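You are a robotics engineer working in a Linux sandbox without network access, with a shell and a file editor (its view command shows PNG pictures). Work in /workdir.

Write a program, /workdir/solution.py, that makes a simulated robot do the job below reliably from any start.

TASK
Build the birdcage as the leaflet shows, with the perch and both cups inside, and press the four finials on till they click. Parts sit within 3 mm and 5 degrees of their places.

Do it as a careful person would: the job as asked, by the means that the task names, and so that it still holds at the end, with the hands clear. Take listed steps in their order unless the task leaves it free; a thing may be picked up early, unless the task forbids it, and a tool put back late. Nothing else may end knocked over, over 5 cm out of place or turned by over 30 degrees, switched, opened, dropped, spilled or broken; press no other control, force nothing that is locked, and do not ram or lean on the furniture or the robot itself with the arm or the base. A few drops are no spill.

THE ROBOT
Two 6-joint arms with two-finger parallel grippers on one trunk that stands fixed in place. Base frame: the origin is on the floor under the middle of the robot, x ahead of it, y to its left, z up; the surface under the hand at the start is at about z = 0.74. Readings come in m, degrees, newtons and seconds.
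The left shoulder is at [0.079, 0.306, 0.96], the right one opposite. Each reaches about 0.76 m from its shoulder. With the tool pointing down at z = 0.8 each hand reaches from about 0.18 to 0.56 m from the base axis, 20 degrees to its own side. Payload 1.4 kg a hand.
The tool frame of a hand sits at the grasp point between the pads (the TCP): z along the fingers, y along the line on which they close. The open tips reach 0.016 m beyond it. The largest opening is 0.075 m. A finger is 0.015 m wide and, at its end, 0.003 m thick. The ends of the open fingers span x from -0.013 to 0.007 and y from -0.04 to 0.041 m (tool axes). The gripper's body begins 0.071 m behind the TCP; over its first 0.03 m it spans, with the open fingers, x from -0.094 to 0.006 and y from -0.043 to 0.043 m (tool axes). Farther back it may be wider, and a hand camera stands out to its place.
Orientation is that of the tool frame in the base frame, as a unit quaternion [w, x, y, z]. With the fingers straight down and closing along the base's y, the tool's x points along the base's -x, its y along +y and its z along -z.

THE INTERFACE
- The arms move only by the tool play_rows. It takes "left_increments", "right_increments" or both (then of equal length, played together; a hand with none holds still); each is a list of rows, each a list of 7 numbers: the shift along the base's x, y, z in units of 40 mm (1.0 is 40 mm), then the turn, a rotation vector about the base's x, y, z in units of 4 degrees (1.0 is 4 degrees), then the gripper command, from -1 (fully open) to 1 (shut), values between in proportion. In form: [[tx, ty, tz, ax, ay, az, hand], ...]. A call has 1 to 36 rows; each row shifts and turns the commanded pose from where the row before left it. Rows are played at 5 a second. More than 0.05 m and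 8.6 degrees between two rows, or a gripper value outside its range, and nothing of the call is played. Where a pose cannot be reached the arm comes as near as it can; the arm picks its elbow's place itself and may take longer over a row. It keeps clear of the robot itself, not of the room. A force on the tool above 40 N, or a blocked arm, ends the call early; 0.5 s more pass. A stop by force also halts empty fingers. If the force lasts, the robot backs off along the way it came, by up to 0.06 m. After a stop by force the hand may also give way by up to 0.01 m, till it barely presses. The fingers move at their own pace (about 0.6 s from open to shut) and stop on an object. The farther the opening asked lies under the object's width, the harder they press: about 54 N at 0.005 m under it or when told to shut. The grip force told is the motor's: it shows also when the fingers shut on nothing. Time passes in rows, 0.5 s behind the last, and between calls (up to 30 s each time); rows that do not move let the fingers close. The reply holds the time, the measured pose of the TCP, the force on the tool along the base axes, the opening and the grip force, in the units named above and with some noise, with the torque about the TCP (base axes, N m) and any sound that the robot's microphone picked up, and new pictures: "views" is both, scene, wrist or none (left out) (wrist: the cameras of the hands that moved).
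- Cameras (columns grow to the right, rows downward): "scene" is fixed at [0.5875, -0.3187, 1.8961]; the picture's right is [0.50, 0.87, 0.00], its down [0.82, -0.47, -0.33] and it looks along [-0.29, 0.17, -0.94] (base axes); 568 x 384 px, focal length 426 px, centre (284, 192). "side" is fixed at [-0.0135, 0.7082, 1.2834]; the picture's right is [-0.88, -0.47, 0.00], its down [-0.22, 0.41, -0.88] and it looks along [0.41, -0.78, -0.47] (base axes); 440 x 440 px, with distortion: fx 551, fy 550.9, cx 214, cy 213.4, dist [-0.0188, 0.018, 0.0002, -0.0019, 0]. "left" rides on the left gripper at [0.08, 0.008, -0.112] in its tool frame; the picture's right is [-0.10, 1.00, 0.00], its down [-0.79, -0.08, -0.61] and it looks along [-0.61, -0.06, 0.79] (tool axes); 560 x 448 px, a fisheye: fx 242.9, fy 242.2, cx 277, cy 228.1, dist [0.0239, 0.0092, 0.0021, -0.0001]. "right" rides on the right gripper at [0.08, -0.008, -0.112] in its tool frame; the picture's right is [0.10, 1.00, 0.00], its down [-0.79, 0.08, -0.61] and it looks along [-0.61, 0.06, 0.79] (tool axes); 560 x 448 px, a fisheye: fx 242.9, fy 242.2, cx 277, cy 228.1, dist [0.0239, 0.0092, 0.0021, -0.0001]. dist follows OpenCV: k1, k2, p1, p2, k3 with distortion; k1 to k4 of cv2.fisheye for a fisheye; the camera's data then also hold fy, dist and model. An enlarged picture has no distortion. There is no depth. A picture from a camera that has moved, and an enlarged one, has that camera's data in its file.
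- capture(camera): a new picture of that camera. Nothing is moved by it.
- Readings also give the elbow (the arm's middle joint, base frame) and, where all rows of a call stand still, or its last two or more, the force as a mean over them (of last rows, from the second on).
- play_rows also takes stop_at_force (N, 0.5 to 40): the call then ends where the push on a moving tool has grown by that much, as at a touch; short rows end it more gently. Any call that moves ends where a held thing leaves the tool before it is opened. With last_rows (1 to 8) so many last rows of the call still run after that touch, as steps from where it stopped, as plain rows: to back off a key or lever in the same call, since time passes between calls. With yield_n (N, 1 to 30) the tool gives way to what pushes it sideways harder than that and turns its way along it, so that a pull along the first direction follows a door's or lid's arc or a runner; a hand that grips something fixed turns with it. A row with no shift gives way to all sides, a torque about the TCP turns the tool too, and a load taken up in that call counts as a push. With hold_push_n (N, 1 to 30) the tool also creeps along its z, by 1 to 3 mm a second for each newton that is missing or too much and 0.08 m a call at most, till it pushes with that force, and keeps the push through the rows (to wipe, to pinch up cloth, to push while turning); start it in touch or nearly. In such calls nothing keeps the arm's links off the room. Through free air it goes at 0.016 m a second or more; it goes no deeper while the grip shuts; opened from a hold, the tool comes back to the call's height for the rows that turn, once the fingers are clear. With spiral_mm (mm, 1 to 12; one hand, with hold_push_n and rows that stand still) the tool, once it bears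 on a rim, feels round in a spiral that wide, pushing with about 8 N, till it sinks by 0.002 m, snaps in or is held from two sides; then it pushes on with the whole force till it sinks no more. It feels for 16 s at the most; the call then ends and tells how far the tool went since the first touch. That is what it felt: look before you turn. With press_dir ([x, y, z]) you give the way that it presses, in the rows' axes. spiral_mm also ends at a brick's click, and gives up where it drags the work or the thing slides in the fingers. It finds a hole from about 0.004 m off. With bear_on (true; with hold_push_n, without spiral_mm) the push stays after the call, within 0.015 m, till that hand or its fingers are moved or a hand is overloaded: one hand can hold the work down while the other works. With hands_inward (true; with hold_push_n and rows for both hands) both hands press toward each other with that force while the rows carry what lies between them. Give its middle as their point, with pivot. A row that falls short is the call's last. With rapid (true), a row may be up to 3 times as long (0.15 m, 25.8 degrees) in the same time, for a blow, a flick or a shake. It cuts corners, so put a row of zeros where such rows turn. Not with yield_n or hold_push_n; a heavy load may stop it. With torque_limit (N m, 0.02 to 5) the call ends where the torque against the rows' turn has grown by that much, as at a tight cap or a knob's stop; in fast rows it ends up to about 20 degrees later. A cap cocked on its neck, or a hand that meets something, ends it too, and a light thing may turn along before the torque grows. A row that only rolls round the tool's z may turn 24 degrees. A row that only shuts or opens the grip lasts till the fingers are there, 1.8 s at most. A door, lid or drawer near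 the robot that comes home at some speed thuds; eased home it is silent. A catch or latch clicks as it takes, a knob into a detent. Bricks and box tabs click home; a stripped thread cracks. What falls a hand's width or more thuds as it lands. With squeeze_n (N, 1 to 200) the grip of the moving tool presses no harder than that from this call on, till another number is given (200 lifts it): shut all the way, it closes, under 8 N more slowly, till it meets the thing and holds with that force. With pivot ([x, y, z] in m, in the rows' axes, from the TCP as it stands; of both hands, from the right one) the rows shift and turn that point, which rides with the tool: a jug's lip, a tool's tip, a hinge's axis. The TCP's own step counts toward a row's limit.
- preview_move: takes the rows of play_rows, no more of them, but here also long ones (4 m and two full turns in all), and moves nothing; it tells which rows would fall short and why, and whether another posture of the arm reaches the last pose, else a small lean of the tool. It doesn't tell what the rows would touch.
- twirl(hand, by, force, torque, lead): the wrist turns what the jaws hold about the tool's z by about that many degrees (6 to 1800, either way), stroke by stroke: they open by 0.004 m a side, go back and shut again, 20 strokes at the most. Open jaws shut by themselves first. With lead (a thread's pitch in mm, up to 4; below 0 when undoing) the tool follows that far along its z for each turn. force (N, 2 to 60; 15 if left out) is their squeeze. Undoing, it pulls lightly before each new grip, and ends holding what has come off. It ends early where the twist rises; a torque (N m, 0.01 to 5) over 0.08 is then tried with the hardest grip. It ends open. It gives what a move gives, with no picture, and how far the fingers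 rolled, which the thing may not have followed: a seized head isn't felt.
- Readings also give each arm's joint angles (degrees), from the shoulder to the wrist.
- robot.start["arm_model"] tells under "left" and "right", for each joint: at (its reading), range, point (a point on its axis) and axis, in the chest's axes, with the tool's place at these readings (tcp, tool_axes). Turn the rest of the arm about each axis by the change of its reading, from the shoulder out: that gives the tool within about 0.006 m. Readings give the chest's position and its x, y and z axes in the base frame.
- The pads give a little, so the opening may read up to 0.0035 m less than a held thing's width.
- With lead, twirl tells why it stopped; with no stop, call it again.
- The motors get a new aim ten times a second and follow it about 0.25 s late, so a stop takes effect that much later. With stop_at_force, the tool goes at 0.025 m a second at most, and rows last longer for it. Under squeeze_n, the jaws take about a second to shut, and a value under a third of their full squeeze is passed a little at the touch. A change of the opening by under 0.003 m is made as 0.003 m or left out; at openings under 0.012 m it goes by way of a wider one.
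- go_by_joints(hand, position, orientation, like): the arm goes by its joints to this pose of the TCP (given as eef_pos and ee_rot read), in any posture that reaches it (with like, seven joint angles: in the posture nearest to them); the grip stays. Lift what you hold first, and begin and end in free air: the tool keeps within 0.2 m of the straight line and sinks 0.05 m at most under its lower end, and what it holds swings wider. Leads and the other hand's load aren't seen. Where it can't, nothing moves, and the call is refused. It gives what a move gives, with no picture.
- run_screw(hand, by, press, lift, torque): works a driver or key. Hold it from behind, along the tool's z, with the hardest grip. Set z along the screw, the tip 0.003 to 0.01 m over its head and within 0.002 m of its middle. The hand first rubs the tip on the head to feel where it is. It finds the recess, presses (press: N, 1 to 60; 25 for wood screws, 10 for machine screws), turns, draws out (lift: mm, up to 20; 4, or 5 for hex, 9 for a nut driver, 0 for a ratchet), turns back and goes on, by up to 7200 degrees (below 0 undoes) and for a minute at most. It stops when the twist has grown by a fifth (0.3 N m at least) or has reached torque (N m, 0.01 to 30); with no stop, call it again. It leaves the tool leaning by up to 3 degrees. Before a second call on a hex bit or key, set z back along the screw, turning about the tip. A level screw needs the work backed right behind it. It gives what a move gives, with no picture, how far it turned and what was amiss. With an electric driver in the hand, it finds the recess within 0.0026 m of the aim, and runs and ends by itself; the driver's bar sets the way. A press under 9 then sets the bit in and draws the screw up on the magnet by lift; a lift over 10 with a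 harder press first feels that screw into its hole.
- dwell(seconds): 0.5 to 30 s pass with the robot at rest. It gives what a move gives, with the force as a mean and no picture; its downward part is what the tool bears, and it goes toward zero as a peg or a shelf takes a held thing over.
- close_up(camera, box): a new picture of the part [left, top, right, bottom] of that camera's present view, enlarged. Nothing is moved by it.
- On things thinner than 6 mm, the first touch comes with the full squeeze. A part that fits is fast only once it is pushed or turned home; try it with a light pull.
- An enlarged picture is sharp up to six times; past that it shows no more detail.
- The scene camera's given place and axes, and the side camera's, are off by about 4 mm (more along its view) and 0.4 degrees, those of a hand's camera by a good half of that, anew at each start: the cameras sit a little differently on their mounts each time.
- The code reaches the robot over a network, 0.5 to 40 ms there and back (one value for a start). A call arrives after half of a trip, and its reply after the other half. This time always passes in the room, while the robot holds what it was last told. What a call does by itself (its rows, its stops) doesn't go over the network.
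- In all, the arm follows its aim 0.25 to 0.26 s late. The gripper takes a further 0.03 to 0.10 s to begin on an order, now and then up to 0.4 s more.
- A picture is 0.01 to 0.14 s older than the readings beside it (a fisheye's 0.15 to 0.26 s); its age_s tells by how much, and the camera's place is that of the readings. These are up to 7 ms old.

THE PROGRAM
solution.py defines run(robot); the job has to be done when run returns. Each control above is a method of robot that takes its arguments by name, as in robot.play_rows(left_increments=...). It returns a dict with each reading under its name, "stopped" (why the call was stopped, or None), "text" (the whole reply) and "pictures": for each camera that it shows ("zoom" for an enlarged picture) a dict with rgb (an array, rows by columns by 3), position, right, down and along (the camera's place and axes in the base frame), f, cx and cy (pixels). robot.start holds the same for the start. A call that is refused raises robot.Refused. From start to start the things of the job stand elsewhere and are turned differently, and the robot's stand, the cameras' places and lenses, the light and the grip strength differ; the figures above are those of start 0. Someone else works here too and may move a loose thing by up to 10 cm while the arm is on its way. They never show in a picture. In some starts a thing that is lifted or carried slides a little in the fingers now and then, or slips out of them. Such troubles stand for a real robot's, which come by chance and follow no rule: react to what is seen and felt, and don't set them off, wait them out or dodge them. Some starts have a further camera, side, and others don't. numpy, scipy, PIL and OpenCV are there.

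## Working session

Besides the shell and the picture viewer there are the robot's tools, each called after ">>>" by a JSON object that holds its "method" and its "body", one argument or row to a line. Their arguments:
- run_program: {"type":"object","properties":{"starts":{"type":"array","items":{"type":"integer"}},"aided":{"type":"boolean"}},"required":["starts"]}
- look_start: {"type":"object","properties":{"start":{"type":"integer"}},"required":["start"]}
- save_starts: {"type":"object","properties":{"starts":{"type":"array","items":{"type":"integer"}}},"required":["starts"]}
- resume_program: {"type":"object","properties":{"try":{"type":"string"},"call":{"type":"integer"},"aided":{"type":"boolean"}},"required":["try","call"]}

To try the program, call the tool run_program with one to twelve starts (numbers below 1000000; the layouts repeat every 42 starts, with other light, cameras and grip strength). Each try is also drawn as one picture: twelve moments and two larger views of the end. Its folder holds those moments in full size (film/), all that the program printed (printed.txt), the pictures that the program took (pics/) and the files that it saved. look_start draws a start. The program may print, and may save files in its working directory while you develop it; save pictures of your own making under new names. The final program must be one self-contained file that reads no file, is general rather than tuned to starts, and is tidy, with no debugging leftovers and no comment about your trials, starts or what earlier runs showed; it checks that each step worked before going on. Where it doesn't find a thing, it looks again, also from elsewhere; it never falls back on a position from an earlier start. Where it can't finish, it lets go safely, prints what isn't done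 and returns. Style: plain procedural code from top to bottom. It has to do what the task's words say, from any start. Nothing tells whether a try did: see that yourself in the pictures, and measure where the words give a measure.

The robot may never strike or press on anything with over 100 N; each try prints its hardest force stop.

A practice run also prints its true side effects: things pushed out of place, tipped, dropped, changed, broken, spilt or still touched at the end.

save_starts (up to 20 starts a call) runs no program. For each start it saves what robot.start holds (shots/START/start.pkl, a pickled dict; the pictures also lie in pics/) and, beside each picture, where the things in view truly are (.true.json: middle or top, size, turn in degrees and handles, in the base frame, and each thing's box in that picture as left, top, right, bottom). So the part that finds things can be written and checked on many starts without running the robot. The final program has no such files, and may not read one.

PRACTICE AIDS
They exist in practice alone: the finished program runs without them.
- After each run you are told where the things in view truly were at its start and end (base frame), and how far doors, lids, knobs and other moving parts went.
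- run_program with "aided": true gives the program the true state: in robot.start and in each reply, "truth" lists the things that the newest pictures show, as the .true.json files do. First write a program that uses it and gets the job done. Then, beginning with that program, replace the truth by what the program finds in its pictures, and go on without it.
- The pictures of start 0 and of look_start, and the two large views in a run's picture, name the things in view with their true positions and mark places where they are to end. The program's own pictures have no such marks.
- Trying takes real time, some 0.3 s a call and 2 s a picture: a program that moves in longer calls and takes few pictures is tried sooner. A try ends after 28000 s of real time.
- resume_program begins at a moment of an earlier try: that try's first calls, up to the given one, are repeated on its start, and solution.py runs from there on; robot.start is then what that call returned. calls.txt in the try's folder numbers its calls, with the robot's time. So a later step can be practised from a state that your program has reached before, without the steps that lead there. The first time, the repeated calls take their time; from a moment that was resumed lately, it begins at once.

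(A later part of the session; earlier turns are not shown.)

```bash
cd /workdir; cat src/10_geometry* src/15_colours* src/20_shapes* src/25_parts*
```

```text
"""Build the birdcage of the leaflet with two arms, guided by models fitted to the pictures."""
import contextlib
import itertools

import cv2
import numpy as np
from scipy.spatial import ConvexHull
from scipy.spatial.transform import Rotation

MM = 0.001
DEG = np.pi / 180
TABLE = 0.74
X, Y, Z = np.eye(3)
RNG = np.random.default_rng(1)


# ---------------------------------------------------------------- geometry

def unit(v):
    return v / np.maximum(np.linalg.norm(v, axis=-1, keepdims=True), 1e-12)


def norm(v):
    return np.linalg.norm(v, axis=-1)


def turn(vector):
    """The pose that turns about the origin by a rotation vector."""
    T = np.eye(4)
    T[:3, :3] = cv2.Rodrigues(np.array(vector, float))[0]
    return T


def shift(*vector):
    T = np.eye(4)
    T[:3, 3] = np.ravel(vector)
    return T


def about(point, vector):
    return shift(point) @ turn(vector) @ shift(-np.asarray(point))


def place(x, y, z, yaw=0.0):
    return shift(x, y, z) @ turn(yaw * Z)


def inv(T):
    return np.linalg.inv(T)


def apply(T, points):
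    return np.asarray(points) @ T[:3, :3].T + T[:3, 3]


def rotation_of(T):
    return Rotation.from_matrix(T[:3, :3]).as_rotvec()


def yaw_of(T):
    return np.arctan2(T[1, 0] - T[0, 1], T[0, 0] + T[1, 1])


def angle(a, b):
    return np.arccos(np.clip(unit(a) @ unit(b), -1, 1))


def wrap(a, period=2 * np.pi):
    return (a + period / 2) % period - period / 2


def twist(vector):
    """The pose of a small motion (shift, turn about the base's origin)."""
    v, w = np.asarray(vector[:3]), np.asarray(vector[3:])
    return shift(v + np.cross(w, v) / 2 + np.cross(w, np.cross(w, v)) / 6) @ turn(w)


def freedom(T, shifts=(0, 0, 0), turns=(0, 0, 0)):
    """Twists along and about the axes of a frame, scaled by their spreads (mm, degrees)."""
    rows = [np.r_[T[:3, k] * s * MM, 0, 0, 0] for k, s in enumerate(shifts) if s]
    rows += [np.r_[np.cross(T[:3, 3], T[:3, k]), T[:3, k]] * s * DEG for k, s in enumerate(turns) if s]
    return np.array(rows).reshape(-1, 6)


# ---------------------------------------------------------------- how the materials look

# Hue, its half width and soft rim (degrees); least and most saturation; least and most brightness.
HUES = {'teal': (176, 28, 14, 0.2, 1.0, 0.06, 9), 'red': (0, 12, 8, 0.5, 1.0, 0.06, 9),
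        'blue': (228, 20, 12, 0.25, 1.0, 0.02, 9), 'yellow': (39, 11, 8, 0.62, 1.0, 0.1, 9),
        'wood': (27, 8, 6, 0.42, 1.0, 0.08, 9), 'cream': (45, 180, 1, 0.0, 0.42, 0.3, 9),
        'brown': (14, 14, 8, 0.3, 0.8, 0.03, 0.7), 'black': (0, 180, 1, 0.0, 1.0, 0.001, 0.22),
        'tenon': (50, 35, 25, 0.22, 1.0, 0.06, 9)}      # wood in the light that the teal floor throws back
COLOURS = list(HUES)
FAINT = 0.12         # an edge of this slope counts half
FULL_EDGE = 190      # the value of a clear edge in the 8-bit edge maps
PIXEL_NOISE = 1.0


# ---------------------------------------------------------------- shapes (in mm)

def shape():
    """Solids hide things, blocks are kept clear of; edges and turned outlines show in pictures."""
    return {'solids': [], 'blocks': [], 'edges': [], 'turned': []}


def solid(part, corners):
    corners = np.array(corners, float) * MM
    planes = np.unique(ConvexHull(corners).equations.round(6), axis=0)
    middle = (corners.min(0) + corners.max(0)) / 2
    part['solids'].append({'planes': planes, 'corners': corners, 'middle': middle,
                           'radius': norm(corners - middle).max()})


def edge(part, a, b, face1, face2, colour, step=3.0):
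    """A straight outer edge between two faces, given by their normals."""
    a, b = np.array(a, float), np.array(b, float)
    count = max(3, int(norm(b - a) / step))
    for s in (np.arange(count) + 1) / (count + 1):
        part['edges'].append(np.r_[(a + s * (b - a)) * MM, unit(b - a), face1, face2, COLOURS.index(colour)])


def box(part, low, high, colour=None, step=3.0, skip=()):
    """A box; with a colour it has edges too, except round the faces in skip (as '-z')."""
    solid(part, list(itertools.product(*zip(low, high))))
    for k in range(3 if colour else 0):
        i, j = (k + 1) % 3, (k + 2) % 3
        for si, sj in itertools.product((0, 1), repeat=2):
            if '-+'[si] + 'xyz'[i] in skip or '-+'[sj] + 'xyz'[j] in skip:
                continue
            a, b = np.array(low, float), np.array(high, float)
            a[i] = b[i] = (low, high)[si][i]
            a[j] = b[j] = (low, high)[sj][j]
            edge(part, a, b, np.eye(3)[i] * (2 * si - 1), np.eye(3)[j] * (2 * sj - 1), colour, step)


def outline(part, corners, z, face, colour, step=3.0):
    """The rim of a level face: its corners go round with the material on their left."""
    for a, b in zip(corners, corners[1:] + corners[:1]):
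        edge(part, (*a, z), (*b, z), face, unit(np.array([b[1] - a[1], a[0] - b[0], 0.0])), colour, step)


def square_hole(part, x, y, z, width, colour):
    h = width / 2
    outline(part, [(x - h, y - h), (x - h, y + h), (x + h, y + h), (x + h, y - h)], z, Z, colour, 2.0)


def circle(part, middle, radius, face, wall, colour, count=24, axis=Z):
    """A round edge; face and wall are normals as (outward, along the axis)."""
    u = np.roll(axis, 1)
    for a in np.arange(count) * 2 * np.pi / count:
        out = u * np.cos(a) + np.cross(axis, u) * np.sin(a)
        part['edges'].append(np.r_[(np.array(middle) + radius * out) * MM, np.cross(axis, out),
                                   face[0] * out + face[1] * axis, wall[0] * out + wall[1] * axis,
                                   COLOURS.index(colour)])


def turned(part, middle, profile, colour, axis=Z, step=1.5):
    """A convex body of revolution; profile lists (radius, height) from its foot up."""
    u, profile = np.roll(axis, 1), np.array(profile, float)
    ring = [u * np.cos(a) + np.cross(axis, u) * np.sin(a) for a in np.arange(12) * np.pi / 6]
    solid(part, [np.array(middle) + r * out + h * axis for r, h in profile for out in ring])
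    for a, b in zip(profile, profile[1:]):
        count = max(1, int(norm(b - a) / step))
        normal = unit(np.array([b[1] - a[1], a[0] - b[0]]))
        for s in (np.arange(count) + 0.5) / count:
            r, h = a + s * (b - a)
            part['turned'].append(np.r_[(np.array(middle) + h * axis) * MM, axis, r * MM, normal,
                                        COLOURS.index(colour)])


def finish(part, *blocks):
    part['blocks'] = np.array(blocks, float).reshape(-1, 2, 3) * MM
    part['edges'] = np.array(part['edges']).reshape(-1, 13)
    part['turned'] = np.array(part['turned']).reshape(-1, 10)
    return part


# ---------------------------------------------------------------- the kit (in mm)

CORNERS = [(-90, -65), (90, -65), (90, 65), (-90, 65)]    # of the floor, whose +y is the perch's side
PERCH_HOLE = (0, 18)
RECESSES = {'seed cup': (-50, -28), 'water cup': (50, -28)}
FLOOR_TOP, RECESS_DEPTH, POST_HEIGHT, PANEL_HEIGHT, ROOF_PLATE = 24, 8, 130, 128, 8


def floor_shape():
    part = shape()
    box(part, (-106, -81, 0), (106, 81, FLOOR_TOP), 'teal')
    for x, y in CORNERS:
        square_hole(part, x, y, FLOOR_TOP, 15, 'teal')
    square_hole(part, *PERCH_HOLE, FLOOR_TOP, 13, 'teal')
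    for x, y in RECESSES.values():
        circle(part, (x, y, FLOOR_TOP), 18.5, (0, 1), (-1, 0), 'teal', 40)
    return finish(part, ((-106, -81, 0), (106, 81, FLOOR_TOP)))


def post_shape():
    """From its shoulder up; the grooves face +x and +y."""
    part, g, top = shape(), 4.5, POST_HEIGHT
    rim = [(-10, -10), (10, -10), (10, -g), (5, -g), (5, g), (10, g), (10, 10), (g, 10), (g, 5), (-g, 5),
           (-g, 10), (-10, 10)]
    outline(part, rim, top, Z, 'wood', 1.5)
    for i in (0, 1, 5, 6, 10, 11):
        a, b = (np.array([*rim[(i + k) % 12], 0.0]) for k in (0, 1))
        edge(part, a, b, -Z, unit(np.cross(b - a, Z)), 'tenon', 0.7)
    for i in (0, 1, 2, 5, 6, 7, 10, 11):
        a, b, c = (np.array([*rim[(i + k) % 12], 0.0]) for k in (-1, 0, 1))
        edge(part, b, b + top * Z, unit(np.cross(b - a, Z)), unit(np.cross(c - b, Z)), 'wood', 4)
    for low, high in (((-10, -10), (5, 5)), ((-10, -10), (10, -g)), ((-10, -10), (-g, 10)), ((g, g), (10, 10))):
        box(part, (*low, 0), (*high, top))
    box(part, (-7, -7, -14.2), (7, 7, 0), 'tenon', 1.5, ('+z', '-z'))      # down to its chamfer
    outline(part, [(-7, -7), (7, -7), (7, 7), (-7, 7)], -14.2, -Z, 'tenon', 0.5)
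    turned(part, (0, 0, top), [(4, 0), (4, 17.5), (2.4, 20)], 'wood')
    circle(part, (0, 0, top + 20), 2.4, (0, 1), (0.8, 0.6), 'wood', 8)
    return finish(part, ((-10, -10, 0), (10, 10, top)), ((-7, -7, -16), (7, 7, 0)), ((-4, -4, top), (4, 4, top + 20)))


def panel_shape(width):
    part, h, top = shape(), width / 2, PANEL_HEIGHT
    box(part, (-h, -4, top - 14), (h, 4, top), 'cream', 4, ('-x', '+x'))
    box(part, (-h, -4, 0), (h, 4, 22), 'cream', 4, ('-x', '+x'))
    for k in (-1, 1):
        box(part, (min(k * h, k * (h - 10)), -4, 0), (max(k * h, k * (h - 10)), 4, top), 'cream', 4, ('-z', '+z'))
        edge(part, (k * h, -4, top), (k * h, 4, top), k * X, Z, 'cream', 2)
        edge(part, (k * h, -4, 0), (k * h, 4, 0), k * X, -Z, 'cream', 2)
    return finish(part, ((-h, -4, 0), (h, 4, top)))


def perch_shape():
    """From its shoulder up; the bar runs along x."""
    part = shape()
    box(part, (-6, -6, -15), (6, 6, 0), 'wood', 1.5, ('+z',))
    box(part, (-8, -8, 0), (8, 8, 7), 'wood', 2)
    turned(part, (0, 0, 0), [(6, 7), (6, 59.5)], 'wood', Z, 3)
    turned(part, (0, 0, 59.5), [(6.5, -58), (6.5, 58)], 'wood', X, 4)
    for k in (-1, 1):
        circle(part, (58 * k, 0, 59.5), 6.5, (0, k), (1, 0), 'wood', 16, X)
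    return finish(part, ((-7, -7, -15), (7, 7, 53)), ((-58, -6, 53), (58, 6, 66)))


def cup_shape(colour):
    part = shape()
    turned(part, (0, 0, 0), [(18, 1.5), (18, 31)], colour, step=3)
    circle(part, (0, 0, 1.5), 18, (0, -1), (1, 0), colour, 48)
    circle(part, (0, 0, 31), 18, (0.7, 0.7), (1, 0), colour, 48)
    circle(part, (0, 0, 32), 17, (-0.45, 0.89), (0.7, 0.7), colour, 40)
    circle(part, (0, 0, 31), 15, (-0.45, 0.89), (-1, 0), colour, 40)
    return finish(part, ((-16, -16, 0), (16, 16, 32)))


def roof_shape():
    part = shape()
    box(part, (-103, -78, 0), (103, 78, ROOF_PLATE), 'teal')
    for x, y in CORNERS:
        circle(part, (x, y, ROOF_PLATE), 4.5, (0, 1), (-1, 0), 'teal', 16)
    turned(part, (0, 0, 0), [(13, 62), (13, 76), (8, 81)], 'wood')
    circle(part, (0, 0, 81), 8, (0, 1), (0.7, 0.7), 'wood', 16)
    solid(part, [(x, y, z) for x in (-68, 68) for y, z in ((-54, 8), (54, 8), (-7, 52), (7, 52))])
    return finish(part, ((-103, -78, 0), (103, 78, ROOF_PLATE)), ((-68, -50, 8), (68, 50, 26)),
                  ((-68, -30, 26), (68, 30, 44)), ((-68, -7, 44), (68, 7, 52)), ((-11, -11, 52), (11, 11, 81)))


def finial_shape():
    part = shape()
    turned(part, (0, 0, 0), [(9, 0), (9, 15), (6.3, 21.3), (1.9, 25)], 'red', step=0.8)
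    circle(part, (0, 0, 0), 9, (0, -1), (1, 0), 'red', 40)
    circle(part, (0, 0, 15), 9, (0.92, 0.39), (1, 0), 'red', 40)
    circle(part, (0, 0, 21.3), 6.3, (0.64, 0.77), (0.92, 0.39), 'red', 24)
    circle(part, (0, 0, 25), 1.9, (0, 1), (0.7, 0.7), 'red', 6)
    return finish(part, ((-8, -8, 0), (8, 8, 23)))


def rack_shape():
    """The panels' rack with the posts' holder and the perch's stand, from under the first panel."""
    part = shape()
    blocks = [((-96, -15, 0), (96, 153, 18.5)), ((-36, 180, 0), (56, 268, 22)), ((-127, 192, 0), (-83, 236, 22))]
    for low, high in blocks:
        box(part, low, high, 'brown', 5)
    return finish(part, *blocks)


def leaflet_shape():
    """The leaning card, from the middle of its foot."""
    part, face = shape(), unit(np.array([-271, 0, 140.0]))
    solid(part, [(x, y, z) for x, z in ((0, 0), (140, 271), (142, 0)) for y in (-212, 212)])
    edge(part, (0, -212, 0), (0, 212, 0), face, -Z, 'cream', 8)
    for k in (-1, 1):
        edge(part, (0, 212 * k, 0), (140, 212 * k, 271), face, k * Y, 'cream', 8)
    return finish(part, *[((z * 0.48 - 4, -218, z), (220, 218, z + 30)) for z in range(0, 290, 30)])


def finger_shape(half):
    """Both fingers in the tool's frame at this half opening."""
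    part = shape()
    front = [(6.37, 2.6, 14.58), (6.37, 5.28, 0), (6.37, 7.43, -12), (6.37, 13.74, -27), (6.37, 23.3, -50)]
    back = [(-4.51, 0, 14.58), (-17.54, 0, 0), (-27.98, 0, -17), (-38.29, 0, -33), (-80, 0, -50)]
    for side in (1, -1):
        a, b = ([(x, side * (half + y), z) for x, y, z in rim] for rim in (front, back))
        solid(part, a + b + [(x, side * half, z) for x, _, z in a])
        for k in range(4):
            edge(part, a[k], a[k + 1], X, side * Y, 'black', 1.5)
        for k in range(3):
            edge(part, b[k], b[k + 1], -side * Y, unit(Z - X), 'black', 1.5)
        edge(part, b[0], (6.37, side * half, 14.58), -side * Y, Z, 'black', 1.5)
        edge(part, a[0], (6.37, side * half, 14.58), X, Z, 'black', 1.5)
    return finish(part)


SHAPES = {'floor': floor_shape(), 'rack': rack_shape(), 'roof': roof_shape(), 'perch': perch_shape(),
          'post': post_shape(), 'finial': finial_shape(), 'seed cup': cup_shape('yellow'),
          'water cup': cup_shape('blue'), 'door panel': panel_shape(169), 'long panel': panel_shape(169),
          'short panel': panel_shape(119), 'leaflet': leaflet_shape()}
IN_RACK = {'door panel': place(0, 0, 0.006), 'long panel': place(0, 0.046, 0.006),
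           'short panel 1': place(0, 0.092, 0.006), 'short panel 2': place(0, 0.138, 0.006),
           'post 1': place(-0.018, 0.198, 0.022, -90 * DEG), 'post 2': place(-0.018, 0.25, 0.022, -90 * DEG),
           'post 3': place(0.038, 0.198, 0.022, -90 * DEG), 'post 4': place(0.038, 0.25, 0.022, -90 * DEG),
           'perch': place(-0.105, 0.214, 0.022, 90 * DEG)}

CUPS = list(RECESSES)
POSTS = [f'post {k}' for k in (1, 2, 3, 4)]
PANELS = ['long panel', 'short panel 1', 'short panel 2', 'door panel']
FINIALS = [f'finial {k}' for k in (1, 2, 3, 4)]
ROUND = range(0, 360, 15)


def seats(spots, z, yaws):
    return np.array([[place(x * MM, y * MM, z * MM, yaw * DEG) for yaw in yaws] for x, y in spots])


# Where each kind of part belongs on the floor, as the leaflet shows it: per seat, the ways it may be turned.
ROOF_LEVEL = FLOOR_TOP + POST_HEIGHT
SEATS = {**{name: seats([spot], FLOOR_TOP - RECESS_DEPTH, ROUND) for name, spot in RECESSES.items()},
         'perch': seats([PERCH_HOLE], FLOOR_TOP, (0, 180)),
         'post': np.vstack([seats([corner], FLOOR_TOP, [90 * k]) for k, corner in enumerate(CORNERS)]),
         'long panel': seats([(0, 65)], FLOOR_TOP, (0, 180)), 'door panel': seats([(0, -65)], FLOOR_TOP, (0, 180)),
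         'short panel': seats([(-90, 0), (90, 0)], FLOOR_TOP, (90, 270)),
         'roof': seats([(0, 0)], ROOF_LEVEL, (0, 180)), 'finial': seats(CORNERS, ROOF_LEVEL + ROOF_PLATE, ROUND)}

# Per kind: the gripped point, the yaws to grip it from, where the pads meet it, its width there, the opening
# to come with, how high to lift it, how far it slides into its seat (mm and degrees), and the squeeze (N).
GRIPS = {'floor': ((0, -28, 20.5), (90, 270), (1, 0, 11), 63, 75, 30, 0, 200),
         'cup': ((0, 0, 23.5), ROUND, (-2, 0, 6), 36, 56, 30, RECESS_DEPTH, 30),
         'perch': ((0, 0, 59), (0, 180), (-6, 0, -9), 13, 34, 35, 15, 200),
         'post': ((0, 0, 108), (0, 90, 180, 270), (-4, 0, 0), 20, 38, 35, 16, 200),
         'panel': ((0, 0, 121), (0, 180), (-7, 0, -6), 8, 28, 40, POST_HEIGHT, 200),
         'roof': ((0, 0, 69), ROUND, (-3, 0, 4), 26, 50, 30, 20, 200),
         'finial': ((0, 0, 9), ROUND, (1, 0, 11), 18, 32, 30, 12, 200)}


def kind_of(name):
    return name.rstrip(' 1234')


def shape_of(name):
    return SHAPES[kind_of(name)]


def grip_of(name):
    point, yaws, pad, width, opening, lift, depth, squeeze = GRIPS[kind_of(name).split()[-1]]
    return {'point': np.array(point) * MM, 'yaws': np.array(yaws) * DEG, 'pad': np.array(pad) * MM, 'width': width * MM,
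            'opening': opening * MM, 'lift': lift * MM, 'depth': depth * MM, 'squeeze': squeeze}


def lying(name):
    """A round part on its side, with its top toward x."""
    grip = grip_of(name)
    return shift(grip['width'] / 2 * Z) @ turn(90 * DEG * Y) @ shift(-grip['point'])
```

```bash
cd /workdir; cat src/30_arms* src/40_vision*
```

```text
# ---------------------------------------------------------------- the arms

SIDE = {'left': 1, 'right': -1}
LOWEST = np.array([-140, -88, 27, -88, -88, -118]) * DEG
HIGHEST = np.array([140, 118, 175, 88, 88, 118]) * DEG
LINKS = [(2, 1, (0.06, 0, 0.96)), (1, 1, (0.02, 0, 0)), (1, 1, (0, 0, 0.264)), (1, 1, (-0.06, 0, 0.245)),
         (0, -1, (0, 0, 0.074)), (2, 1, (0, 0, 0))]      # axis, its sense, place on the link before
WRIST_TO_TOOL = shift(0.044, 0, 0.1663)
STIFFNESS = np.array([400, 400, 400, 40, 25, 25])       # of the joints, N m per radian
WIDEST = 0.075
FINGERTIP = np.array([0.002, 0, 0.015])                 # in the tool's frame


def frames(hand, q):
    """The frames of the six joints and of the tool, for one posture or many."""
    q = np.asarray(q)
    T, result = shift(0, 0.3 * SIDE[hand], 0), []
    for k, (axis, sense, offset) in enumerate(LINKS):
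        step = np.tile(shift(offset), q.shape[:-1] + (1, 1))
        i, j = (axis + 1) % 3, (axis + 2) % 3
        step[..., i, i] = step[..., j, j] = np.cos(q[..., k])
        step[..., j, i] = sense * np.sin(q[..., k])
        step[..., i, j] = -step[..., j, i]
        T = T @ step
        result.append(T)
    return result + [T @ WRIST_TO_TOOL]


def joints(hand, T):
    """The posture for a tool pose; out of reach, its elbow angle is negative."""
    x, z = T[..., :3, 0], T[..., :3, 2]
    wrist = (T @ inv(WRIST_TO_TOOL))[..., :3, 3] - [0.06, 0.3 * SIDE[hand], 0.96]
    azimuth = np.arctan2(wrist[..., 1], wrist[..., 0])
    c, s = np.cos(azimuth), np.sin(azimuth)
    pitch = np.arctan2(z[..., 0] * c + z[..., 1] * s, z[..., 2]) % (2 * np.pi)
    yaw = np.arcsin(np.clip(z[..., 1] * c - z[..., 0] * s, -1, 1))
    ahead = np.stack([np.cos(pitch) * c, np.cos(pitch) * s, -np.sin(pitch)], -1)
    roll = np.arctan2((ahead * np.cross(x, z)).sum(-1), (ahead * x).sum(-1))
    out = np.hypot(wrist[..., 0], wrist[..., 1]) - 0.02 - 0.074 * np.sin(pitch)
    up = wrist[..., 2] - 0.074 * np.cos(pitch)
    upper, fore = 0.264, np.hypot(0.06, 0.245)
    cosine = (out ** 2 + up ** 2 - upper ** 2 - fore ** 2) / (2 * upper * fore)
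    bent = np.arccos(np.clip(cosine, -1, 1))
    shoulder = np.arctan2(out, up) - np.arctan2(fore * np.sin(bent), upper + fore * np.cos(bent))
    elbow = np.where(cosine > 1, -cosine, bent + np.arctan2(0.06, 0.245))
    return np.stack([azimuth, shoulder, elbow, pitch - shoulder - elbow, yaw, roll], -1)


def leeway(q):
    """How far a posture is from the joints' limits."""
    return np.minimum(q - LOWEST, HIGHEST - q).min(-1)


def pointing(yaw, tilt=0.0):
    """The tool pointing down, with its camera looking toward yaw and its fingers tilted that way."""
    return turn(yaw * Z) @ turn(-tilt * Y) @ np.diag([-1.0, 1, -1, 1])


def hand_balls(hand, opening):
    """Balls (x, y, z, radius) that fill the fingers but for their very tips, the body and the camera."""
    rows = [(6, 2, -10, 4, 3), (0, 2.7, -15, 4, 3), (-9, 3.5, -20, 3, 3), (-19, 5, -25, 1, 3),
            (-32, 8, -36, -2, 3), (-46, 11, -62, -5, 4), (-62, 13, -80, -7, 4)]
    balls = [(x, side * (opening / MM / 2 + r), z, r) for z, r, back, front, count in rows
             for x in np.linspace(back, front, count) for side in (1, -1)]
    balls += [(x, y, -85, 17) for x in (-78, -44, -10) for y in (-28, 0, 28)]
    balls += [(-44, 0, -110, 38), (-44, 0, -140, 42), (-44, 0, -170, 50)]
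    balls += [(78, 8 * SIDE[hand], -118, 23), (50, 0, -128, 14), (20, 0, -128, 14)]
    return np.array(balls) * MM


def arm_balls(hand, q):
    """Balls along the upper arm, the forearm and the wrist with its motor, for many postures."""
    links = frames(hand, q)
    f = [T[..., :3, 3] for T in links]
    middles = [f[a] + s * (f[a + 1] - f[a]) for a in (1, 2) for s in (0.25, 0.5, 0.75, 1)] + [(f[3] + f[4]) / 2]
    middles += [f[4] - out * links[3][..., :3, 0] for out in (0.05, 0.082)]
    radii = np.broadcast_to([[0.05]] * 9 + [[0.042]] * 2, np.shape(q)[:-1] + (11, 1))
    return np.concatenate([np.stack(middles, -2), radii], -1)


def part_balls(part):
    """Balls on a grid that fill a part's blocks."""
    balls = []
    for low, high in part['blocks']:
        r = min((high - low).min() / 2, 0.01)
        lines = [np.linspace(a + r, b - r, int(np.ceil((b - a - 2 * r) / 0.022 - 1e-6)) + 1) for a, b in zip(low, high)]
        balls += [(*middle, r) for middle in itertools.product(*lines)]
    return np.array(balls)


def carried(T, balls):
    """Balls moved by one pose or by many."""
    middles = balls[..., :3] @ np.swapaxes(T[..., :3, :3], -1, -2) + T[..., None, :3, 3]
    return np.concatenate([middles, np.broadcast_to(balls[..., 3:], middles.shape[:-1] + (1,))], -1)


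def gap(balls, bodies):
    """The least distance from each set of balls to the bodies, up to 0.05 m."""
    flat = balls.reshape(-1, 4)
    result = np.full(len(flat), 0.05)
    for part, T in bodies:
        local = (flat[:, :3] - T[:3, 3]) @ T[:3, :3]
        for low, high in part['blocks']:
            out = np.maximum(low - local, local - high)
            far = out.max(1)
            near = np.nonzero(far - flat[:, 3] < result)[0]
            distance = norm(np.maximum(out[near], 0)) + np.minimum(far[near], 0) - flat[near, 3]
            result[near] = np.minimum(result[near], distance)
    return result.reshape(balls.shape[:-1]).min(-1)


def bulk(*blocks):
    part = shape()
    for low, high in blocks:
        box(part, low, high)
    return finish(part, *blocks)


TABLE_TOP = (bulk(((-500, -2000, 0), (2000, 2000, TABLE / MM))), np.eye(4))
TRUNK = (bulk(((-150, -440, 807), (169, 440, 877)), ((-60, -45, 880), (50, 45, 1400))), np.eye(4))
SHOULDERS = (bulk(*[((-10, y - 65, 880), (130, y + 65, 1010)) for y in (-300, 300)]), np.eye(4))
PLATFORM = (bulk(((-150, -430, 810), (168, 430, 875))), np.eye(4))
ARM_BULK = {1: bulk(((-45, -50, -40), (45, 50, 300))), 2: bulk(((-100, -50, -40), (40, 50, 285))),
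            3: bulk(((-108, -35, 40), (40, 35, 108))),
            6: bulk(((-94, -50, -215), (6, 50, -50)), ((0, -25, -140), (95, 25, -100)),
                    ((-40, -25, -50), (6, 25, 14)))}      # by the index of the frame that carries it


# ---------------------------------------------------------------- pictures

def camera(picture):
    """A picture with its camera's pose as a matrix."""
    T = np.eye(4)
    u, _, v = np.linalg.svd(np.array([picture['right'], picture['down'], picture['along']]).T)
    T[:3, :3], T[:3, 3] = u @ v, picture['position']
    return dict(picture, T=T, fy=picture.get('fy', picture['f']), model=picture.get('model'), maps={})


def bend(cam, theta):
    return theta * (1 + sum(k * theta ** (2 * i + 2) for i, k in enumerate(cam['dist'])))


def project(cam, points):
    p = (np.asarray(points) - cam['T'][:3, 3]) @ cam['T'][:3, :3]
    if cam['model'] == 'fisheye':
        r = np.hypot(p[..., 0], p[..., 1]) + 1e-12
        xy = p[..., :2] * (bend(cam, np.arctan2(r, p[..., 2])) / r)[..., None]
    else:
        xy = p[..., :2] / np.maximum(p[..., 2:], 1e-4)
    return xy * [cam['f'], cam['fy']] + [cam['cx'] - 0.5, cam['cy'] - 0.5]


def ray(cam, pixels):
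    xy = (np.asarray(pixels, float) - [cam['cx'] - 0.5, cam['cy'] - 0.5]) / [cam['f'], cam['fy']]
    r = norm(xy)[..., None] + 1e-12
    theta = np.arctan(r)
    if cam['model'] == 'fisheye':
        theta = r
        for _ in range(6):
            theta = theta * r / bend(cam, theta)
    return np.concatenate([xy / r * np.sin(theta), np.cos(theta)], -1) @ cam['T'][:3, :3].T


def on_level(cam, pixels, z):
    d = ray(cam, pixels)
    return cam['T'][:3, 3] + d * (z - cam['T'][2, 3]) / np.minimum(d[..., 2:], -1e-6)


def in_frame(cam, pixels, border=3):
    rows, columns = cam['rgb'].shape[:2]
    inside = (pixels > border).all(-1) & (pixels < [columns - 1 - border, rows - 1 - border]).all(-1)
    if cam['model'] == 'fisheye':
        inside &= norm(pixels - [cam['cx'], cam['cy']]) < 272 - border
    return inside


def colour_map(cam, colour):
    """How well each pixel fits a material's colour, from 0 to 1."""
    if colour not in cam['maps']:
        if 'hsv' not in cam['maps']:
            smooth = cv2.GaussianBlur(cam['rgb'].astype(np.float32), (0, 0), 0.8)
            cam['maps']['hsv'] = cv2.cvtColor(smooth / 255, cv2.COLOR_RGB2HSV)
        hue, saturation, value = cv2.split(cam['maps']['hsv'])
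        middle, width, soft, least, most, darkest, brightest = HUES[colour]
        like = np.clip((width - np.abs(wrap(hue - middle, 360))) / soft + 1, 0, 1)
        like *= np.clip(np.minimum(saturation - least, most - saturation) / 0.1 + 1, 0, 1)
        like *= np.clip(np.minimum(value / darkest, brightest / (value + 1e-3)) * 2 - 1, 0, 1)
        cam['maps'][colour] = like.astype(np.float32)
    return cam['maps'][colour]


def toned(cam):
    """The picture on a scale that gives edges in the shade their due."""
    if 'toned' not in cam['maps']:
        cam['maps']['toned'] = cv2.GaussianBlur(np.sqrt(cam['rgb'].astype(np.float32) + 6), (0, 0), 0.7)
    return cam['maps']['toned']


def sample(image, pixels):
    flat = pixels.reshape(len(pixels), -1, 2).astype(np.float32)
    values = cv2.remap(image, flat[..., 0], flat[..., 1], cv2.INTER_LINEAR, borderMode=cv2.BORDER_REPLICATE)
    return values.reshape(pixels.shape[:-1] + image.shape[2:])


# ---------------------------------------------------------------- fitting shapes to pictures

def hidden(eye, points, bodies, grow=-0.25 * MM):
    """Which points the bodies, as (shape, pose), hide from the eye."""
    result = np.zeros(len(points), bool)
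    for part, T in bodies:
        back = inv(T)
        start = apply(back, eye)
        way = apply(back, points) - start
        length2 = (way * way).sum(1)
        for s in part['solids']:
            to = s['middle'] - start
            along = np.clip(way @ to / length2, 0, 1)
            near = np.nonzero((norm(along[:, None] * way - to) < s['radius'] + abs(grow)) & ~result)[0]
            if len(near):
                height = s['planes'][:, :3] @ start + s['planes'][:, 3] - grow - part.get('blur', 0)
                rate = way[near] @ s['planes'][:, :3].T
                t = -height / np.where(np.abs(rate) < 1e-12, 1e-12, rate)
                first = np.where(rate < 0, t, 0).max(1)
                last = np.where(rate >= 0, t, 1).min(1)
                result[near] = (first < last) & (first < 1) & (first > 0)
    return result


def outline_points(eye, part, T):
    """Points of a body's edges that face the eye: place, tangent, way into the material, colour."""
    e = apply(inv(T), eye)
    p, tangent, n1, n2, colour = np.split(part['edges'], [3, 6, 9, 12], 1)
    view = unit(e - p)
    f1, f2 = (view * n1).sum(1), (view * n2).sum(1)
    front, back = np.where((f1 > f2)[:, None], n1, n2), np.where((f1 > f2)[:, None], n2, n1)
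    inward = -unit(back - front * (back * front).sum(1, keepdims=True))
    blunt = (n1 * n2).sum(1) > 0.8      # such an edge shows only as an outline
    rows = [np.c_[p, tangent, inward, colour][np.where(blunt, f1 * f2 < 0, np.maximum(f1, f2) > 0.08)]]
    middle, axis, r, nr, nz, colour = np.split(part['turned'], [3, 6, 7, 8, 9], 1)
    height = ((e - middle) * axis).sum(1, keepdims=True)
    across = e - middle - height * axis
    cosine = (r - nz * height / np.maximum(nr, 1e-6)) / (norm(across)[:, None] + 1e-9)
    sine = np.sqrt(np.maximum(1 - cosine ** 2, 0))
    for sign in (1, -1):
        out = unit(across) * cosine + np.cross(axis, unit(across)) * sine * sign
        p, normal = middle + r * out, nr * out + nz * axis
        rows.append(np.c_[p, unit(np.cross(normal, e - p)), -normal, colour][sine[:, 0] > 0.1])
    rows = np.vstack(rows)
    rows[:, :3] = apply(T, rows[:, :3])
    rows[:, 3:6], rows[:, 6:9] = rows[:, 3:6] @ T[:3, :3].T, rows[:, 6:9] @ T[:3, :3].T
    return rows


def expected_edges(cam, bodies, others, twists):
    """Where a picture should show the bodies' edges, and how the twists would move them."""
    eye = cam['T'][:3, 3]
    rows = np.vstack([outline_points(eye, part, T) for part, T in bodies])
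    rows = rows[in_frame(cam, project(cam, rows[:, :3]))]
    rows = rows[~hidden(eye, rows[:, :3], bodies + others)]
    p = rows[:, :3]
    pixels = project(cam, p)
    slope = np.stack([project(cam, p + 1e-5 * a) - pixels for a in (X, Y, Z)], -1) / 1e-5
    along = np.einsum('nij,nj->ni', slope, rows[:, 3:6])
    across = unit(along)[:, ::-1] * [1, -1]
    across *= np.sign(np.einsum('nij,nj,ni->n', slope, rows[:, 6:9], across) + 1e-12)[:, None]
    motion = twists[None, :, :3] + np.cross(twists[None, :, 3:], p[:, None])
    keep = norm(along) > 0.2 * np.linalg.norm(slope, axis=(1, 2))
    return {'pixels': pixels[keep], 'across': across[keep], 'colour': rows[keep, 9].astype(int),
            'moves': np.einsum('nij,nmj->nim', slope, motion)[keep]}


def edge_maps(cam, colour, level):
    """For 16 directions, how strong an edge with this colour on its inner side lies near each spot."""
    key = (colour, level)
    if key not in cam['maps']:
        if level == 0:
            gx, gy = (cv2.Sobel(toned(cam), cv2.CV_32F, *d, scale=0.125) for d in ((1, 0), (0, 1)))
            xx, xy, yy = (gx * gx).sum(-1), (gx * gy).sum(-1), (gy * gy).sum(-1)
            total, like, maps = xx + yy + 1e-9, colour_map(cam, COLOURS[colour]), []
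            broad = np.sqrt(sum((cv2.GaussianBlur(g, (0, 0), 2.5) ** 2).sum(-1) for g in (gx, gy)))
            sharp = np.maximum(np.sqrt(total) - broad, 0) * 1.5
            strength = sharp ** 2 / (sharp ** 2 + FAINT ** 2)
            for c, s in zip(np.cos(np.arange(16) * np.pi / 8), np.sin(np.arange(16) * np.pi / 8)):
                share = (c * c * xx + 2 * c * s * xy + s * s * yy) / total
                inner = np.roll(like, (-round(2 * s), -round(2 * c)), (0, 1))
                outer = np.roll(like, (round(2 * s), round(2 * c)), (0, 1))
                share *= share
                maps.append(cv2.convertScaleAbs(strength * share * share * (0.1 + inner * (0.9 - 0.3 * outer)),
                                                alpha=FULL_EDGE))
        else:
            finer = edge_maps(cam, colour, level - 1)
            maps = [cv2.dilate(m, np.ones((2, 2)), anchor=(0, 0))[::2, ::2].copy() for m in finer['sharp']]
        soft = [cv2.scaleAdd(m, 0.3, cv2.GaussianBlur(cv2.dilate(m, np.ones((3, 3))), (0, 0), 0.8)) for m in maps]
        cam['maps'][key] = {'sharp': maps, 'soft': np.array(soft)}
    return cam['maps'][key]


def match(cam, e, pick, guesses, level):
    """For each guess of the twists' amounts, how many of the picked edges then lie on the picture's."""
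    score = np.zeros(len(guesses))
    for colour in np.unique(e['colour'][pick]):
        k = pick[e['colour'][pick] == colour]
        maps = edge_maps(cam, colour, level)['soft']
        bins = np.round(np.arctan2(e['across'][k, 1], e['across'][k, 0]) / (np.pi / 8)).astype(int) % 16
        u, v = (np.clip((e['pixels'][k, i] + 0.5 + guesses @ e['moves'][k, i].T) / 2 ** level,
                        0, maps.shape[2 - i] - 1).astype(int) for i in (0, 1))
        score += maps[bins, v, u].sum(1) / FULL_EDGE
    return score


def search(views, count=600):
    """The amounts of the twists that lay the expected edges best on the pictures' edges."""
    picks = [RNG.permutation(len(e['pixels']))[:260] for _, e in views]
    moves = np.vstack([np.einsum('ni,nim->nm', e['across'][k], e['moves'][k]) for (_, e), k in zip(views, picks)])
    metric = moves.T @ moves / len(moves)
    size = len(metric)
    top = int(np.clip(np.log2(np.sqrt(np.trace(metric)) / 1.5 + 1e-9), 0, 4))
    guesses = np.vstack([np.zeros(size), RNG.normal(size=(3 * count, size)) * 1.2])
    for level in [top] + list(range(top, -1, -1)) + [0]:
        score = -0.004 * (guesses ** 2).sum(1)
        score += sum(match(cam, e, pick, guesses, level) for (cam, e), pick in zip(views, picks)) / len(moves)
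        best = guesses[np.argsort(-score)[:count // 15]]
        spread = np.linalg.cholesky(inv(metric * size / (1.3 * 2 ** level) ** 2 + 3 * np.eye(size)))
        steps = RNG.normal(size=(count, size)) @ spread.T * RNG.uniform(0.3, 1.2, (count, 1))
        guesses = np.vstack([best, best[(RNG.random(count) ** 2 * len(best)).astype(int)] + steps])
    return best[0]


def measure(cam, e, span):
    """How far across each expected edge the picture's edge lies (pixels), and how clear it is."""
    steps = np.arange(-span - 4, span + 4.1, 0.5)
    along = e['across'][:, ::-1] * [1, -1]
    spots = e['pixels'][:, None] + steps[:, None] * e['across'][:, None]
    profile = sum(sample(toned(cam), spots + k * along[:, None]) for k in (-2, -1, 0, 1, 2)) / 5
    slope = norm(profile[:, 2:] - profile[:, :-2])
    inner = np.zeros(spots.shape[:2])
    for colour in np.unique(e['colour']):
        k = e['colour'] == colour
        inner[k] = sample(colour_map(cam, COLOURS[colour]), spots[k] + 2 * e['across'][k, None])
    a, b, c = slope[:, 5:-7], slope[:, 6:-6], slope[:, 7:-5]
    sharp = np.maximum(b - np.minimum(slope[:, :-12], slope[:, 12:]), 0) * 1.2
    offset = steps[7:-7] + 0.25 * (a - c) / np.minimum(a - 2 * b + c, -1e-9)
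    clear = ((b >= a) & (b > c)) * sharp ** 2 / (sharp ** 2 + FAINT ** 2) * (0.25 + 0.75 * inner[:, 7:-7])
    pick = (clear * b ** 0.3 * np.exp(-(steps[7:-7] / span) ** 2)).argmax(1)
    rows = np.arange(len(pick))
    return np.clip(offset[rows, pick], -span - 1, span + 1), clear[rows, pick]


def fit(cams, bodies, twists, others=()):
    """Move the bodies together, along the twists, onto their edges in the pictures.

    Gives the motion, the share of the edges that were found, their number and what is still unsure."""
    amounts, size = np.zeros(len(twists)), len(twists)
    result = {'move': np.eye(4), 'share': 0.0, 'count': 0, 'unsure': twists, 'twist': np.zeros(6)}
    for span in (0, 0, 3, 2, 1.5, 1.5):        # two wide searches, then ever closer measurements
        move = twist(amounts @ twists)
        moved = [(part, move @ T) for part, T in bodies]
        views = [(cam, expected_edges(cam, moved, list(others) + cam.get('screens', []), twists)) for cam in cams]
        views = [(cam, e) for cam, e in views if len(e['pixels']) > 3]
        if sum(len(e['pixels']) for _, e in views) < 12:
            return result
        if span == 0:
            scale = 0.35 if amounts.any() else 1.0
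            amounts = amounts + scale * search([(cam, dict(e, moves=e['moves'] * scale)) for cam, e in views])
            continue
        offset, clear = np.hstack([measure(cam, e, span) for cam, e in views])
        moves = np.vstack([np.einsum('ni,nim->nm', e['across'], e['moves']) for _, e in views])
        step = np.zeros(size)
        for width in (span, span / 2, span / 3, span / 3):
            weight = clear / (1 + ((offset - moves @ step) / width) ** 2) ** 2 / PIXEL_NOISE ** 2
            information = (moves.T * weight) @ moves + np.eye(size)
            step = np.linalg.solve(information, moves.T @ (weight * offset) - amounts)
        amounts = amounts + step
    found = clear * (np.abs(offset - moves @ step) < 0.9)
    return {'move': twist(amounts @ twists), 'share': found.mean(), 'count': len(found), 'twist': amounts @ twists,
            'unsure': np.linalg.cholesky(inv(information)).T @ twists}
```

```bash
cd /workdir; cat src/50_motion* src/55_looking*
```

```text
# ---------------------------------------------------------------- moving the arms

ARMS = {}       # per hand: commanded and read pose, grip, load, and the errors of its readings
THINGS = {}     # name -> pose, of all that stands on the table or in the cage
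PLACED = {}     # name -> pose on the cage's floor, of the parts that are built in
FALLEN = set()  # names of the things that have got out of hand, and may lie any way up
SPOILT = []     # tool poses of the grasps that have led to a mishap

# The errors: joint offsets, a twist of the base, a twist of the tool, and one that holds only nearby.
ERROR_SPREAD = np.r_[np.array([1.5, 2.5, 2.5, 3.5, 2.5, 2.5]) * DEG, [7 * MM] * 3, [0.4 * DEG] * 3,
                     [3 * MM] * 3, [0.7 * DEG] * 3, [1.2 * MM] * 3, [0.3 * DEG] * 3]
PARKED = np.array([60, -30, 110, 70, 0, 0]) * DEG


class Trouble(Exception):
    """A step went wrong and has to be looked at anew."""


def reading(reply, hand):
    T = shift(reply[hand + '_eef_pos'])
    T[:3, :3] = Rotation.from_quat(np.roll(reply[hand + '_ee_rot'], -1)).as_matrix()
    return T


def take_readings(reply):
    for hand, arm in ARMS.items():
        arm.update(read=reading(reply, hand), opening=reply[hand + '_opening'],
                   force=np.array(reply[hand + '_force']))


def true_tool(hand, q=None, error=None):
    """Where the tool really is at these joint readings, by default the present ones."""
    e = ARMS[hand]['error'] if error is None else error
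    q = joints(hand, ARMS[hand]['read']) if q is None else q
    return twist(e[6:12]) @ frames(hand, q + e[:6])[-1] @ twist(e[12:18] + e[18:])


def posture(hand, T):
    """The joint readings that really bring the tool to these poses."""
    e = ARMS[hand]['error']
    return joints(hand, inv(twist(e[6:12])) @ T @ inv(twist(e[12:18] + e[18:]))) - e[:6]


def play(robot, hand, postures, **options):
    """Command the postures, one a row; gives the reason if the robot stopped early."""
    arm, rows = ARMS[hand], []
    if leeway(np.array(postures)).min() < min(leeway(aimed(hand)), 0) - DEG:
        raise Trouble(f'the {hand} arm cannot reach so far')
    for T in frames(hand, np.array(postures))[-1]:
        way, swing = (T - arm['aim'])[:3, 3], rotation_of(T @ inv(arm['aim']))
        rows.append([*way / 0.04, *swing / (4 * DEG), arm['grip']])
        arm['aim'] = T
    for k in range(0, len(rows), 36):
        reply = robot.play_rows(**{hand + '_increments': np.array(rows[k:k + 36]).tolist()}, **options)
        take_readings(reply)
        arm['heard'] += reply['text']
        stopped = reply['stopped'] or ('out of reach' if 'out of reach' in reply['text'] else None)
        if stopped:
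            arm['aim'] = arm['read']
        if arm['load'] and arm['opening'] < grip_of(arm['load'][0])['width'] / 2:
            name, arm['load'] = arm['load'][0], None
            FALLEN.add(name)
            raise Trouble(f'the {name} slipped out of the fingers')
        if stopped:
            return stopped
    return None


def aimed(hand):
    return joints(hand, ARMS[hand]['aim'])


def between(a, b, count):
    """Poses from just after a up to b on the straight line."""
    way = rotation_of(b @ inv(a))
    return np.array([shift(s * (b[:3, 3] - a[:3, 3])) @ about(a[:3, 3], s * way) @ a
                     for s in (np.arange(count) + 1) / count])


def paced(hand, path, step):
    """Rows along a chain of postures, gentle at both ends."""
    dense = np.vstack([np.linspace(a, b, 30, endpoint=False) for a, b in zip(path, path[1:])] + [path[-1]])
    T = frames(hand, dense)[-1]
    turns = Rotation.from_matrix(T[1:, :3, :3] @ np.swapaxes(T[:-1, :3, :3], 1, 2)).magnitude()
    turns = np.maximum(turns, np.abs(np.diff(dense, axis=0)).max(1))
    cost = np.r_[0, np.cumsum(np.maximum(norm(np.diff(T[:, :3, 3], axis=0)) / step, turns / (7 * DEG)))]
    speeds = [min(1, 0.35 * (k + 1), 0.35 * (count - k)) for count in [int(cost[-1]) + 3] for k in range(count)]
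    marks = np.cumsum(speeds) / sum(speeds) * cost[-1]
    return np.stack([np.interp(marks, cost, column) for column in dense.T], 1)


def go(robot, hand, path, step=0.035):
    """Move through free air along a chain of postures."""
    stopped = play(robot, hand, paced(hand, [aimed(hand), *path], step))
    if stopped:
        raise Trouble(f'the {hand} arm was stopped: {stopped}')
    arm = ARMS[hand]        # the robot's own aim creeps away from the sum of the rows, so follow it
    arm['aim'] = between(arm['aim'], arm['read'], 4)[0]


def line(robot, hand, T, step=0.015):
    go(robot, hand, posture(hand, between(true_tool(hand, aimed(hand)), T, 6)), step)


def set_grip(robot, hand, opening, **options):
    ARMS[hand]['grip'] = float(np.clip(1 - 2 * opening / WIDEST, -1, 1))
    return play(robot, hand, [aimed(hand)], **options)


def bodies_of(names):
    return [(shape_of(name), THINGS[name]) for name in names]


def arm_bodies(hand, q=None):
    e = ARMS[hand]['error']
    links = frames(hand, (joints(hand, ARMS[hand]['read']) if q is None else q) + e[:6])
    return [(part, twist(e[6:12]) @ links[k]) for k, part in ARM_BULK.items()]


def load_pose(hand):
    return true_tool(hand) @ ARMS[hand]['load'][1]


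def load_bodies(hand):
    return [(shape_of(ARMS[hand]['load'][0]), load_pose(hand))] if ARMS[hand]['load'] else []


def other(hand):
    return 'left' if hand == 'right' else 'right'


def obstacles(*but):
    return [TABLE_TOP, TRUNK] + bodies_of(name for name in THINGS if name not in but)


def surroundings(hand):
    return obstacles() + arm_bodies(other(hand)) + load_bodies(other(hand))


def room_for(hand, q, opening, bodies, load=None):
    """The least gap that the arm and its load, as (name, pose in the tool), leave in each posture.

    The robot guards its trunk by its readings, so postures that read as near to it count as tight."""
    e, balls = ARMS[hand]['error'], hand_balls(hand, opening)
    as_read = gap(carried(frames(hand, q)[-1], balls), [TRUNK])
    if load:
        balls = np.vstack([balls, carried(load[1], part_balls(shape_of(load[0])))])
    return np.min([np.maximum(as_read, as_read / 4 + 4 * MM),
                   gap(carried(true_tool(hand, q), balls), bodies + [SHOULDERS]),
                   gap(carried(twist(e[6:12]), arm_balls(hand, q + e[:6])), bodies)], 0)


def free_path(hand, goal, margin):
    """Postures that lead to the goal, straight or by a way point or two; None if none are found.

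    They keep a margin to everything, which may shrink toward the ends."""
    arm, start = ARMS[hand], aimed(hand)
    bodies = surroundings(hand)
    ends = np.array([start, goal])
    end_room, end_place = room_for(hand, ends, arm['opening'], bodies, arm['load']), true_tool(hand, ends)[:, :3, 3]

    def clear(a, b):
        q = np.linspace(a, b, int(np.abs(b - a).max() / (2 * DEG)) + 2)
        away = norm(true_tool(hand, q)[:, None, :3, 3] - end_place)
        need = np.minimum((np.minimum(end_room, end_room * 0.7) - MM + 7.5 * margin * away).min(1), margin)
        return all((room_for(hand, q[k], arm['opening'], bodies, arm['load']) > need[k]).all()
                   for k in (slice(2, None, 5), slice(None)) if len(q[k]))

    if clear(start, goal):
        return [goal]
    reached = [[start], [goal]]
    for attempt in range(400):
        side = attempt % 2
        wide = min(attempt / 60, 1.5)
        T = shift(RNG.normal(size=3) * 0.05 * wide + Z * (0.03 + 0.012 * (attempt % 17))) @ true_tool(hand, ends[side])
        way = posture(hand, T) + RNG.normal(size=6) * 0.1 * wide
        if leeway(way) < 0:
            way = ends[side] + (PARKED * [0, 1, 1, 1, 1, 1] - ends[side]) * [0, 1, 1, 1, 1, 0] * RNG.uniform(0.1, 1)
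        if clear(ends[side], way):
            reached[side].append(way)
            for across in reached[1 - side][:1] + reached[1 - side][1:][-3:]:
                if clear(way, across):
                    return [across, way, goal] if side else [way, across, goal]
    return None


def travel(robot, hand, goal):
    """Go to a posture by a roomy way, resting at its corners; big loads, which may sag and swing, get more room."""
    load = ARMS[hand]['load']
    if np.abs(goal - aimed(hand)).max() < 1.5 * DEG:
        return
    margins = (0.048, 0.04, 0.03, 0.02) if load and load[0] in [*IN_RACK, 'roof'] else (0.03, 0.02)
    path = next(filter(None, (free_path(hand, goal, margin) for margin in margins)), None)
    if not path:
        raise Trouble(f'the {hand} arm finds no free way')
    for corner in path:
        go(robot, hand, [corner], 0.03 if load else 0.04)


def park(robot, hand):
    travel(robot, hand, PARKED * [SIDE[hand], 1, 1, 1, 1, 1])


# ---------------------------------------------------------------- looking with a hand's camera

def enlarged(robot, name, cam, points):
    """A close-up of a camera's view that holds these points."""
    pixels = project(cam, points)
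    rows, columns = cam['rgb'].shape[:2]
    aspect, least = (np.array([columns / rows, 1]), 26) if name == 'scene' else (np.ones(2), 42)
    half = min(max((np.ptp(pixels, axis=0) / aspect).max() / 2 + 6, least), rows / 2.7) * aspect
    middle = np.clip((pixels.min(0) + pixels.max(0)) / 2, half, [columns, rows] - half)
    reply = robot.close_up(camera=name, box=[int(v) for v in (*(middle - half), *(middle + half))])
    return dict(camera(reply['pictures']['zoom']), T=cam['T'], screens=cam['screens'])


def corners_of(bodies):
    return np.vstack([apply(T, s['corners']) for part, T in bodies for s in part['solids']])


def mount(hand, cams):
    """Give pictures of a hand the camera's true place, and the fingers and other arm as screens."""
    arm, tool = ARMS[hand], true_tool(hand)
    fingers = dict(finger_shape(arm['opening'] / MM / 2), blur=1.5 * MM)
    for cam in cams:
        cam.update(T=tool @ arm['mount'], screens=[(fingers, tool)] + arm_bodies(other(hand)))
    return cams


def snapshot(robot, hand):
    cam = camera(robot.capture(camera=hand)['pictures'][hand])
    ARMS[hand]['read'] = cam['T'] @ inv(ARMS[hand]['told mount'])
    return mount(hand, [cam])[0]


def find_mount(hand, picture):
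    """Where a hand's camera really sits, from the open fingers in its picture."""
    arm, cam = ARMS[hand], camera(picture)
    arm['told mount'] = cam['T'] = inv(arm['read']) @ cam['T']
    fits = [fit([cam], [(finger_shape(37.45), np.eye(4))], freedom(cam['T'], [2.5] * 3, [0.25] * 3)) for _ in range(3)]
    arm['mount'] = inv(max(fits, key=lambda f: f['share'])['move']) @ cam['T']


def error_slopes(hand):
    """The twist of the true tool for a unit of each error."""
    e, back = ARMS[hand]['error'], inv(true_tool(hand))
    moves = [true_tool(hand, error=e + 1e-6 * step) @ back for step in np.eye(len(e))]
    return np.array([np.r_[T[:3, 3], T[2, 1], T[0, 2], T[1, 0]] for T in moves]).T / 1e-6


def forget_nearby(hand):
    """What was learnt about the error nearby fades as the arm moves on."""
    arm, q = ARMS[hand], joints(hand, ARMS[hand]['read'])
    keep = np.r_[np.ones(18), [np.exp(-norm(q - arm['looked from']) - 0.01)] * 6]
    arm['error'] = arm['error'] * keep
    arm['doubt'] = arm['doubt'] * np.outer(keep, keep) + np.diag((1 - keep ** 2) * ERROR_SPREAD ** 2)
    arm['looked from'] = q


def locate(hand, cams, names, slack, least=0.4):
    """Fit things to a hand's pictures, and share the correction between the arm's errors and their place.

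    Slack is how far (mm) the things may have slid on the table, all together."""
    arm = ARMS[hand]
    forget_nearby(hand)
    mount(hand, cams)
    bodies, slopes = bodies_of(names), error_slopes(hand)
    middle = corners_of(bodies).mean(0)
    size = norm((corners_of(bodies) - middle)[:, :2]).max()
    own = freedom(shift(middle), (slack, slack, 0), (0, 0, min(slack * MM / size / DEG, 15)))
    spread = slopes @ arm['doubt'] @ slopes.T + own.T @ own
    twists = np.linalg.cholesky(spread).T
    screens = [PLATFORM] + bodies_of(name for name in THINGS if name not in names)
    screens += load_bodies(hand) + load_bodies(other(hand))
    found = fit(cams, bodies, twists, screens)
    for scale in (1.6, 3, 2.2):
        wider = fit(cams, bodies, twists * scale, screens) if found['share'] < 0.6 else found
        found = wider if wider['share'] > found['share'] + 0.015 * scale else found
    if found['share'] < least:
        return False
    seen = np.linalg.solve(spread, found['twist'])
    slid = twist(own.T @ own @ seen)
    tool = slid @ inv(found['move']) @ true_tool(hand)
    gain = arm['doubt'] @ slopes.T @ inv(spread)
    arm['error'] = arm['error'] - arm['doubt'] @ slopes.T @ seen
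    arm['doubt'] = arm['doubt'] - gain @ (spread - found['unsure'].T @ found['unsure']) @ gain.T
    for _ in range(2):
        rest = inv(true_tool(hand)) @ tool
        arm['error'][18:] += np.r_[rest[:3, 3], rotation_of(rest)]
    for name in names:
        THINGS[name] = slid @ THINGS[name]
    mount(hand, cams)
    return True


def viewpoints(hand, point, distances, room, tilts=(-15, 0, 15, 30, 45)):
    """Clear postures from which the hand looks at a point."""
    poses = [shift(point) @ pointing(yaw, tilt) @ shift(0, 0, -d) for yaw in np.arange(24) * 15 * DEG
             for tilt in np.array(tilts) * DEG for d in distances]
    q = posture(hand, np.array(poses))
    q = q[leeway(q) > 10 * DEG]
    return q[room_for(hand, q, WIDEST, surroundings(hand)) > room] if len(q) else q


def calibrate(robot, hand, sights):
    """Learn an arm's errors by looking at things whose places are known, from postures far apart."""
    used = []
    for names, slack in sights:
        options = viewpoints(hand, corners_of(bodies_of(names)).mean(0), (0.15, 0.2, 0.25), 0.045)
        options = options[np.abs(options[:, 5]) < 75 * DEG]
        if len(options):
            apart = np.min([norm((options - q) * [1, 1, 1, 1, 1, 0.5]) for q in used], 0) if used else leeway(options)
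            travel(robot, hand, options[apart.argmax()])
            if locate(hand, [snapshot(robot, hand)], names, slack):
                used.append(aimed(hand))
    if not used:
        lose('floor')
```

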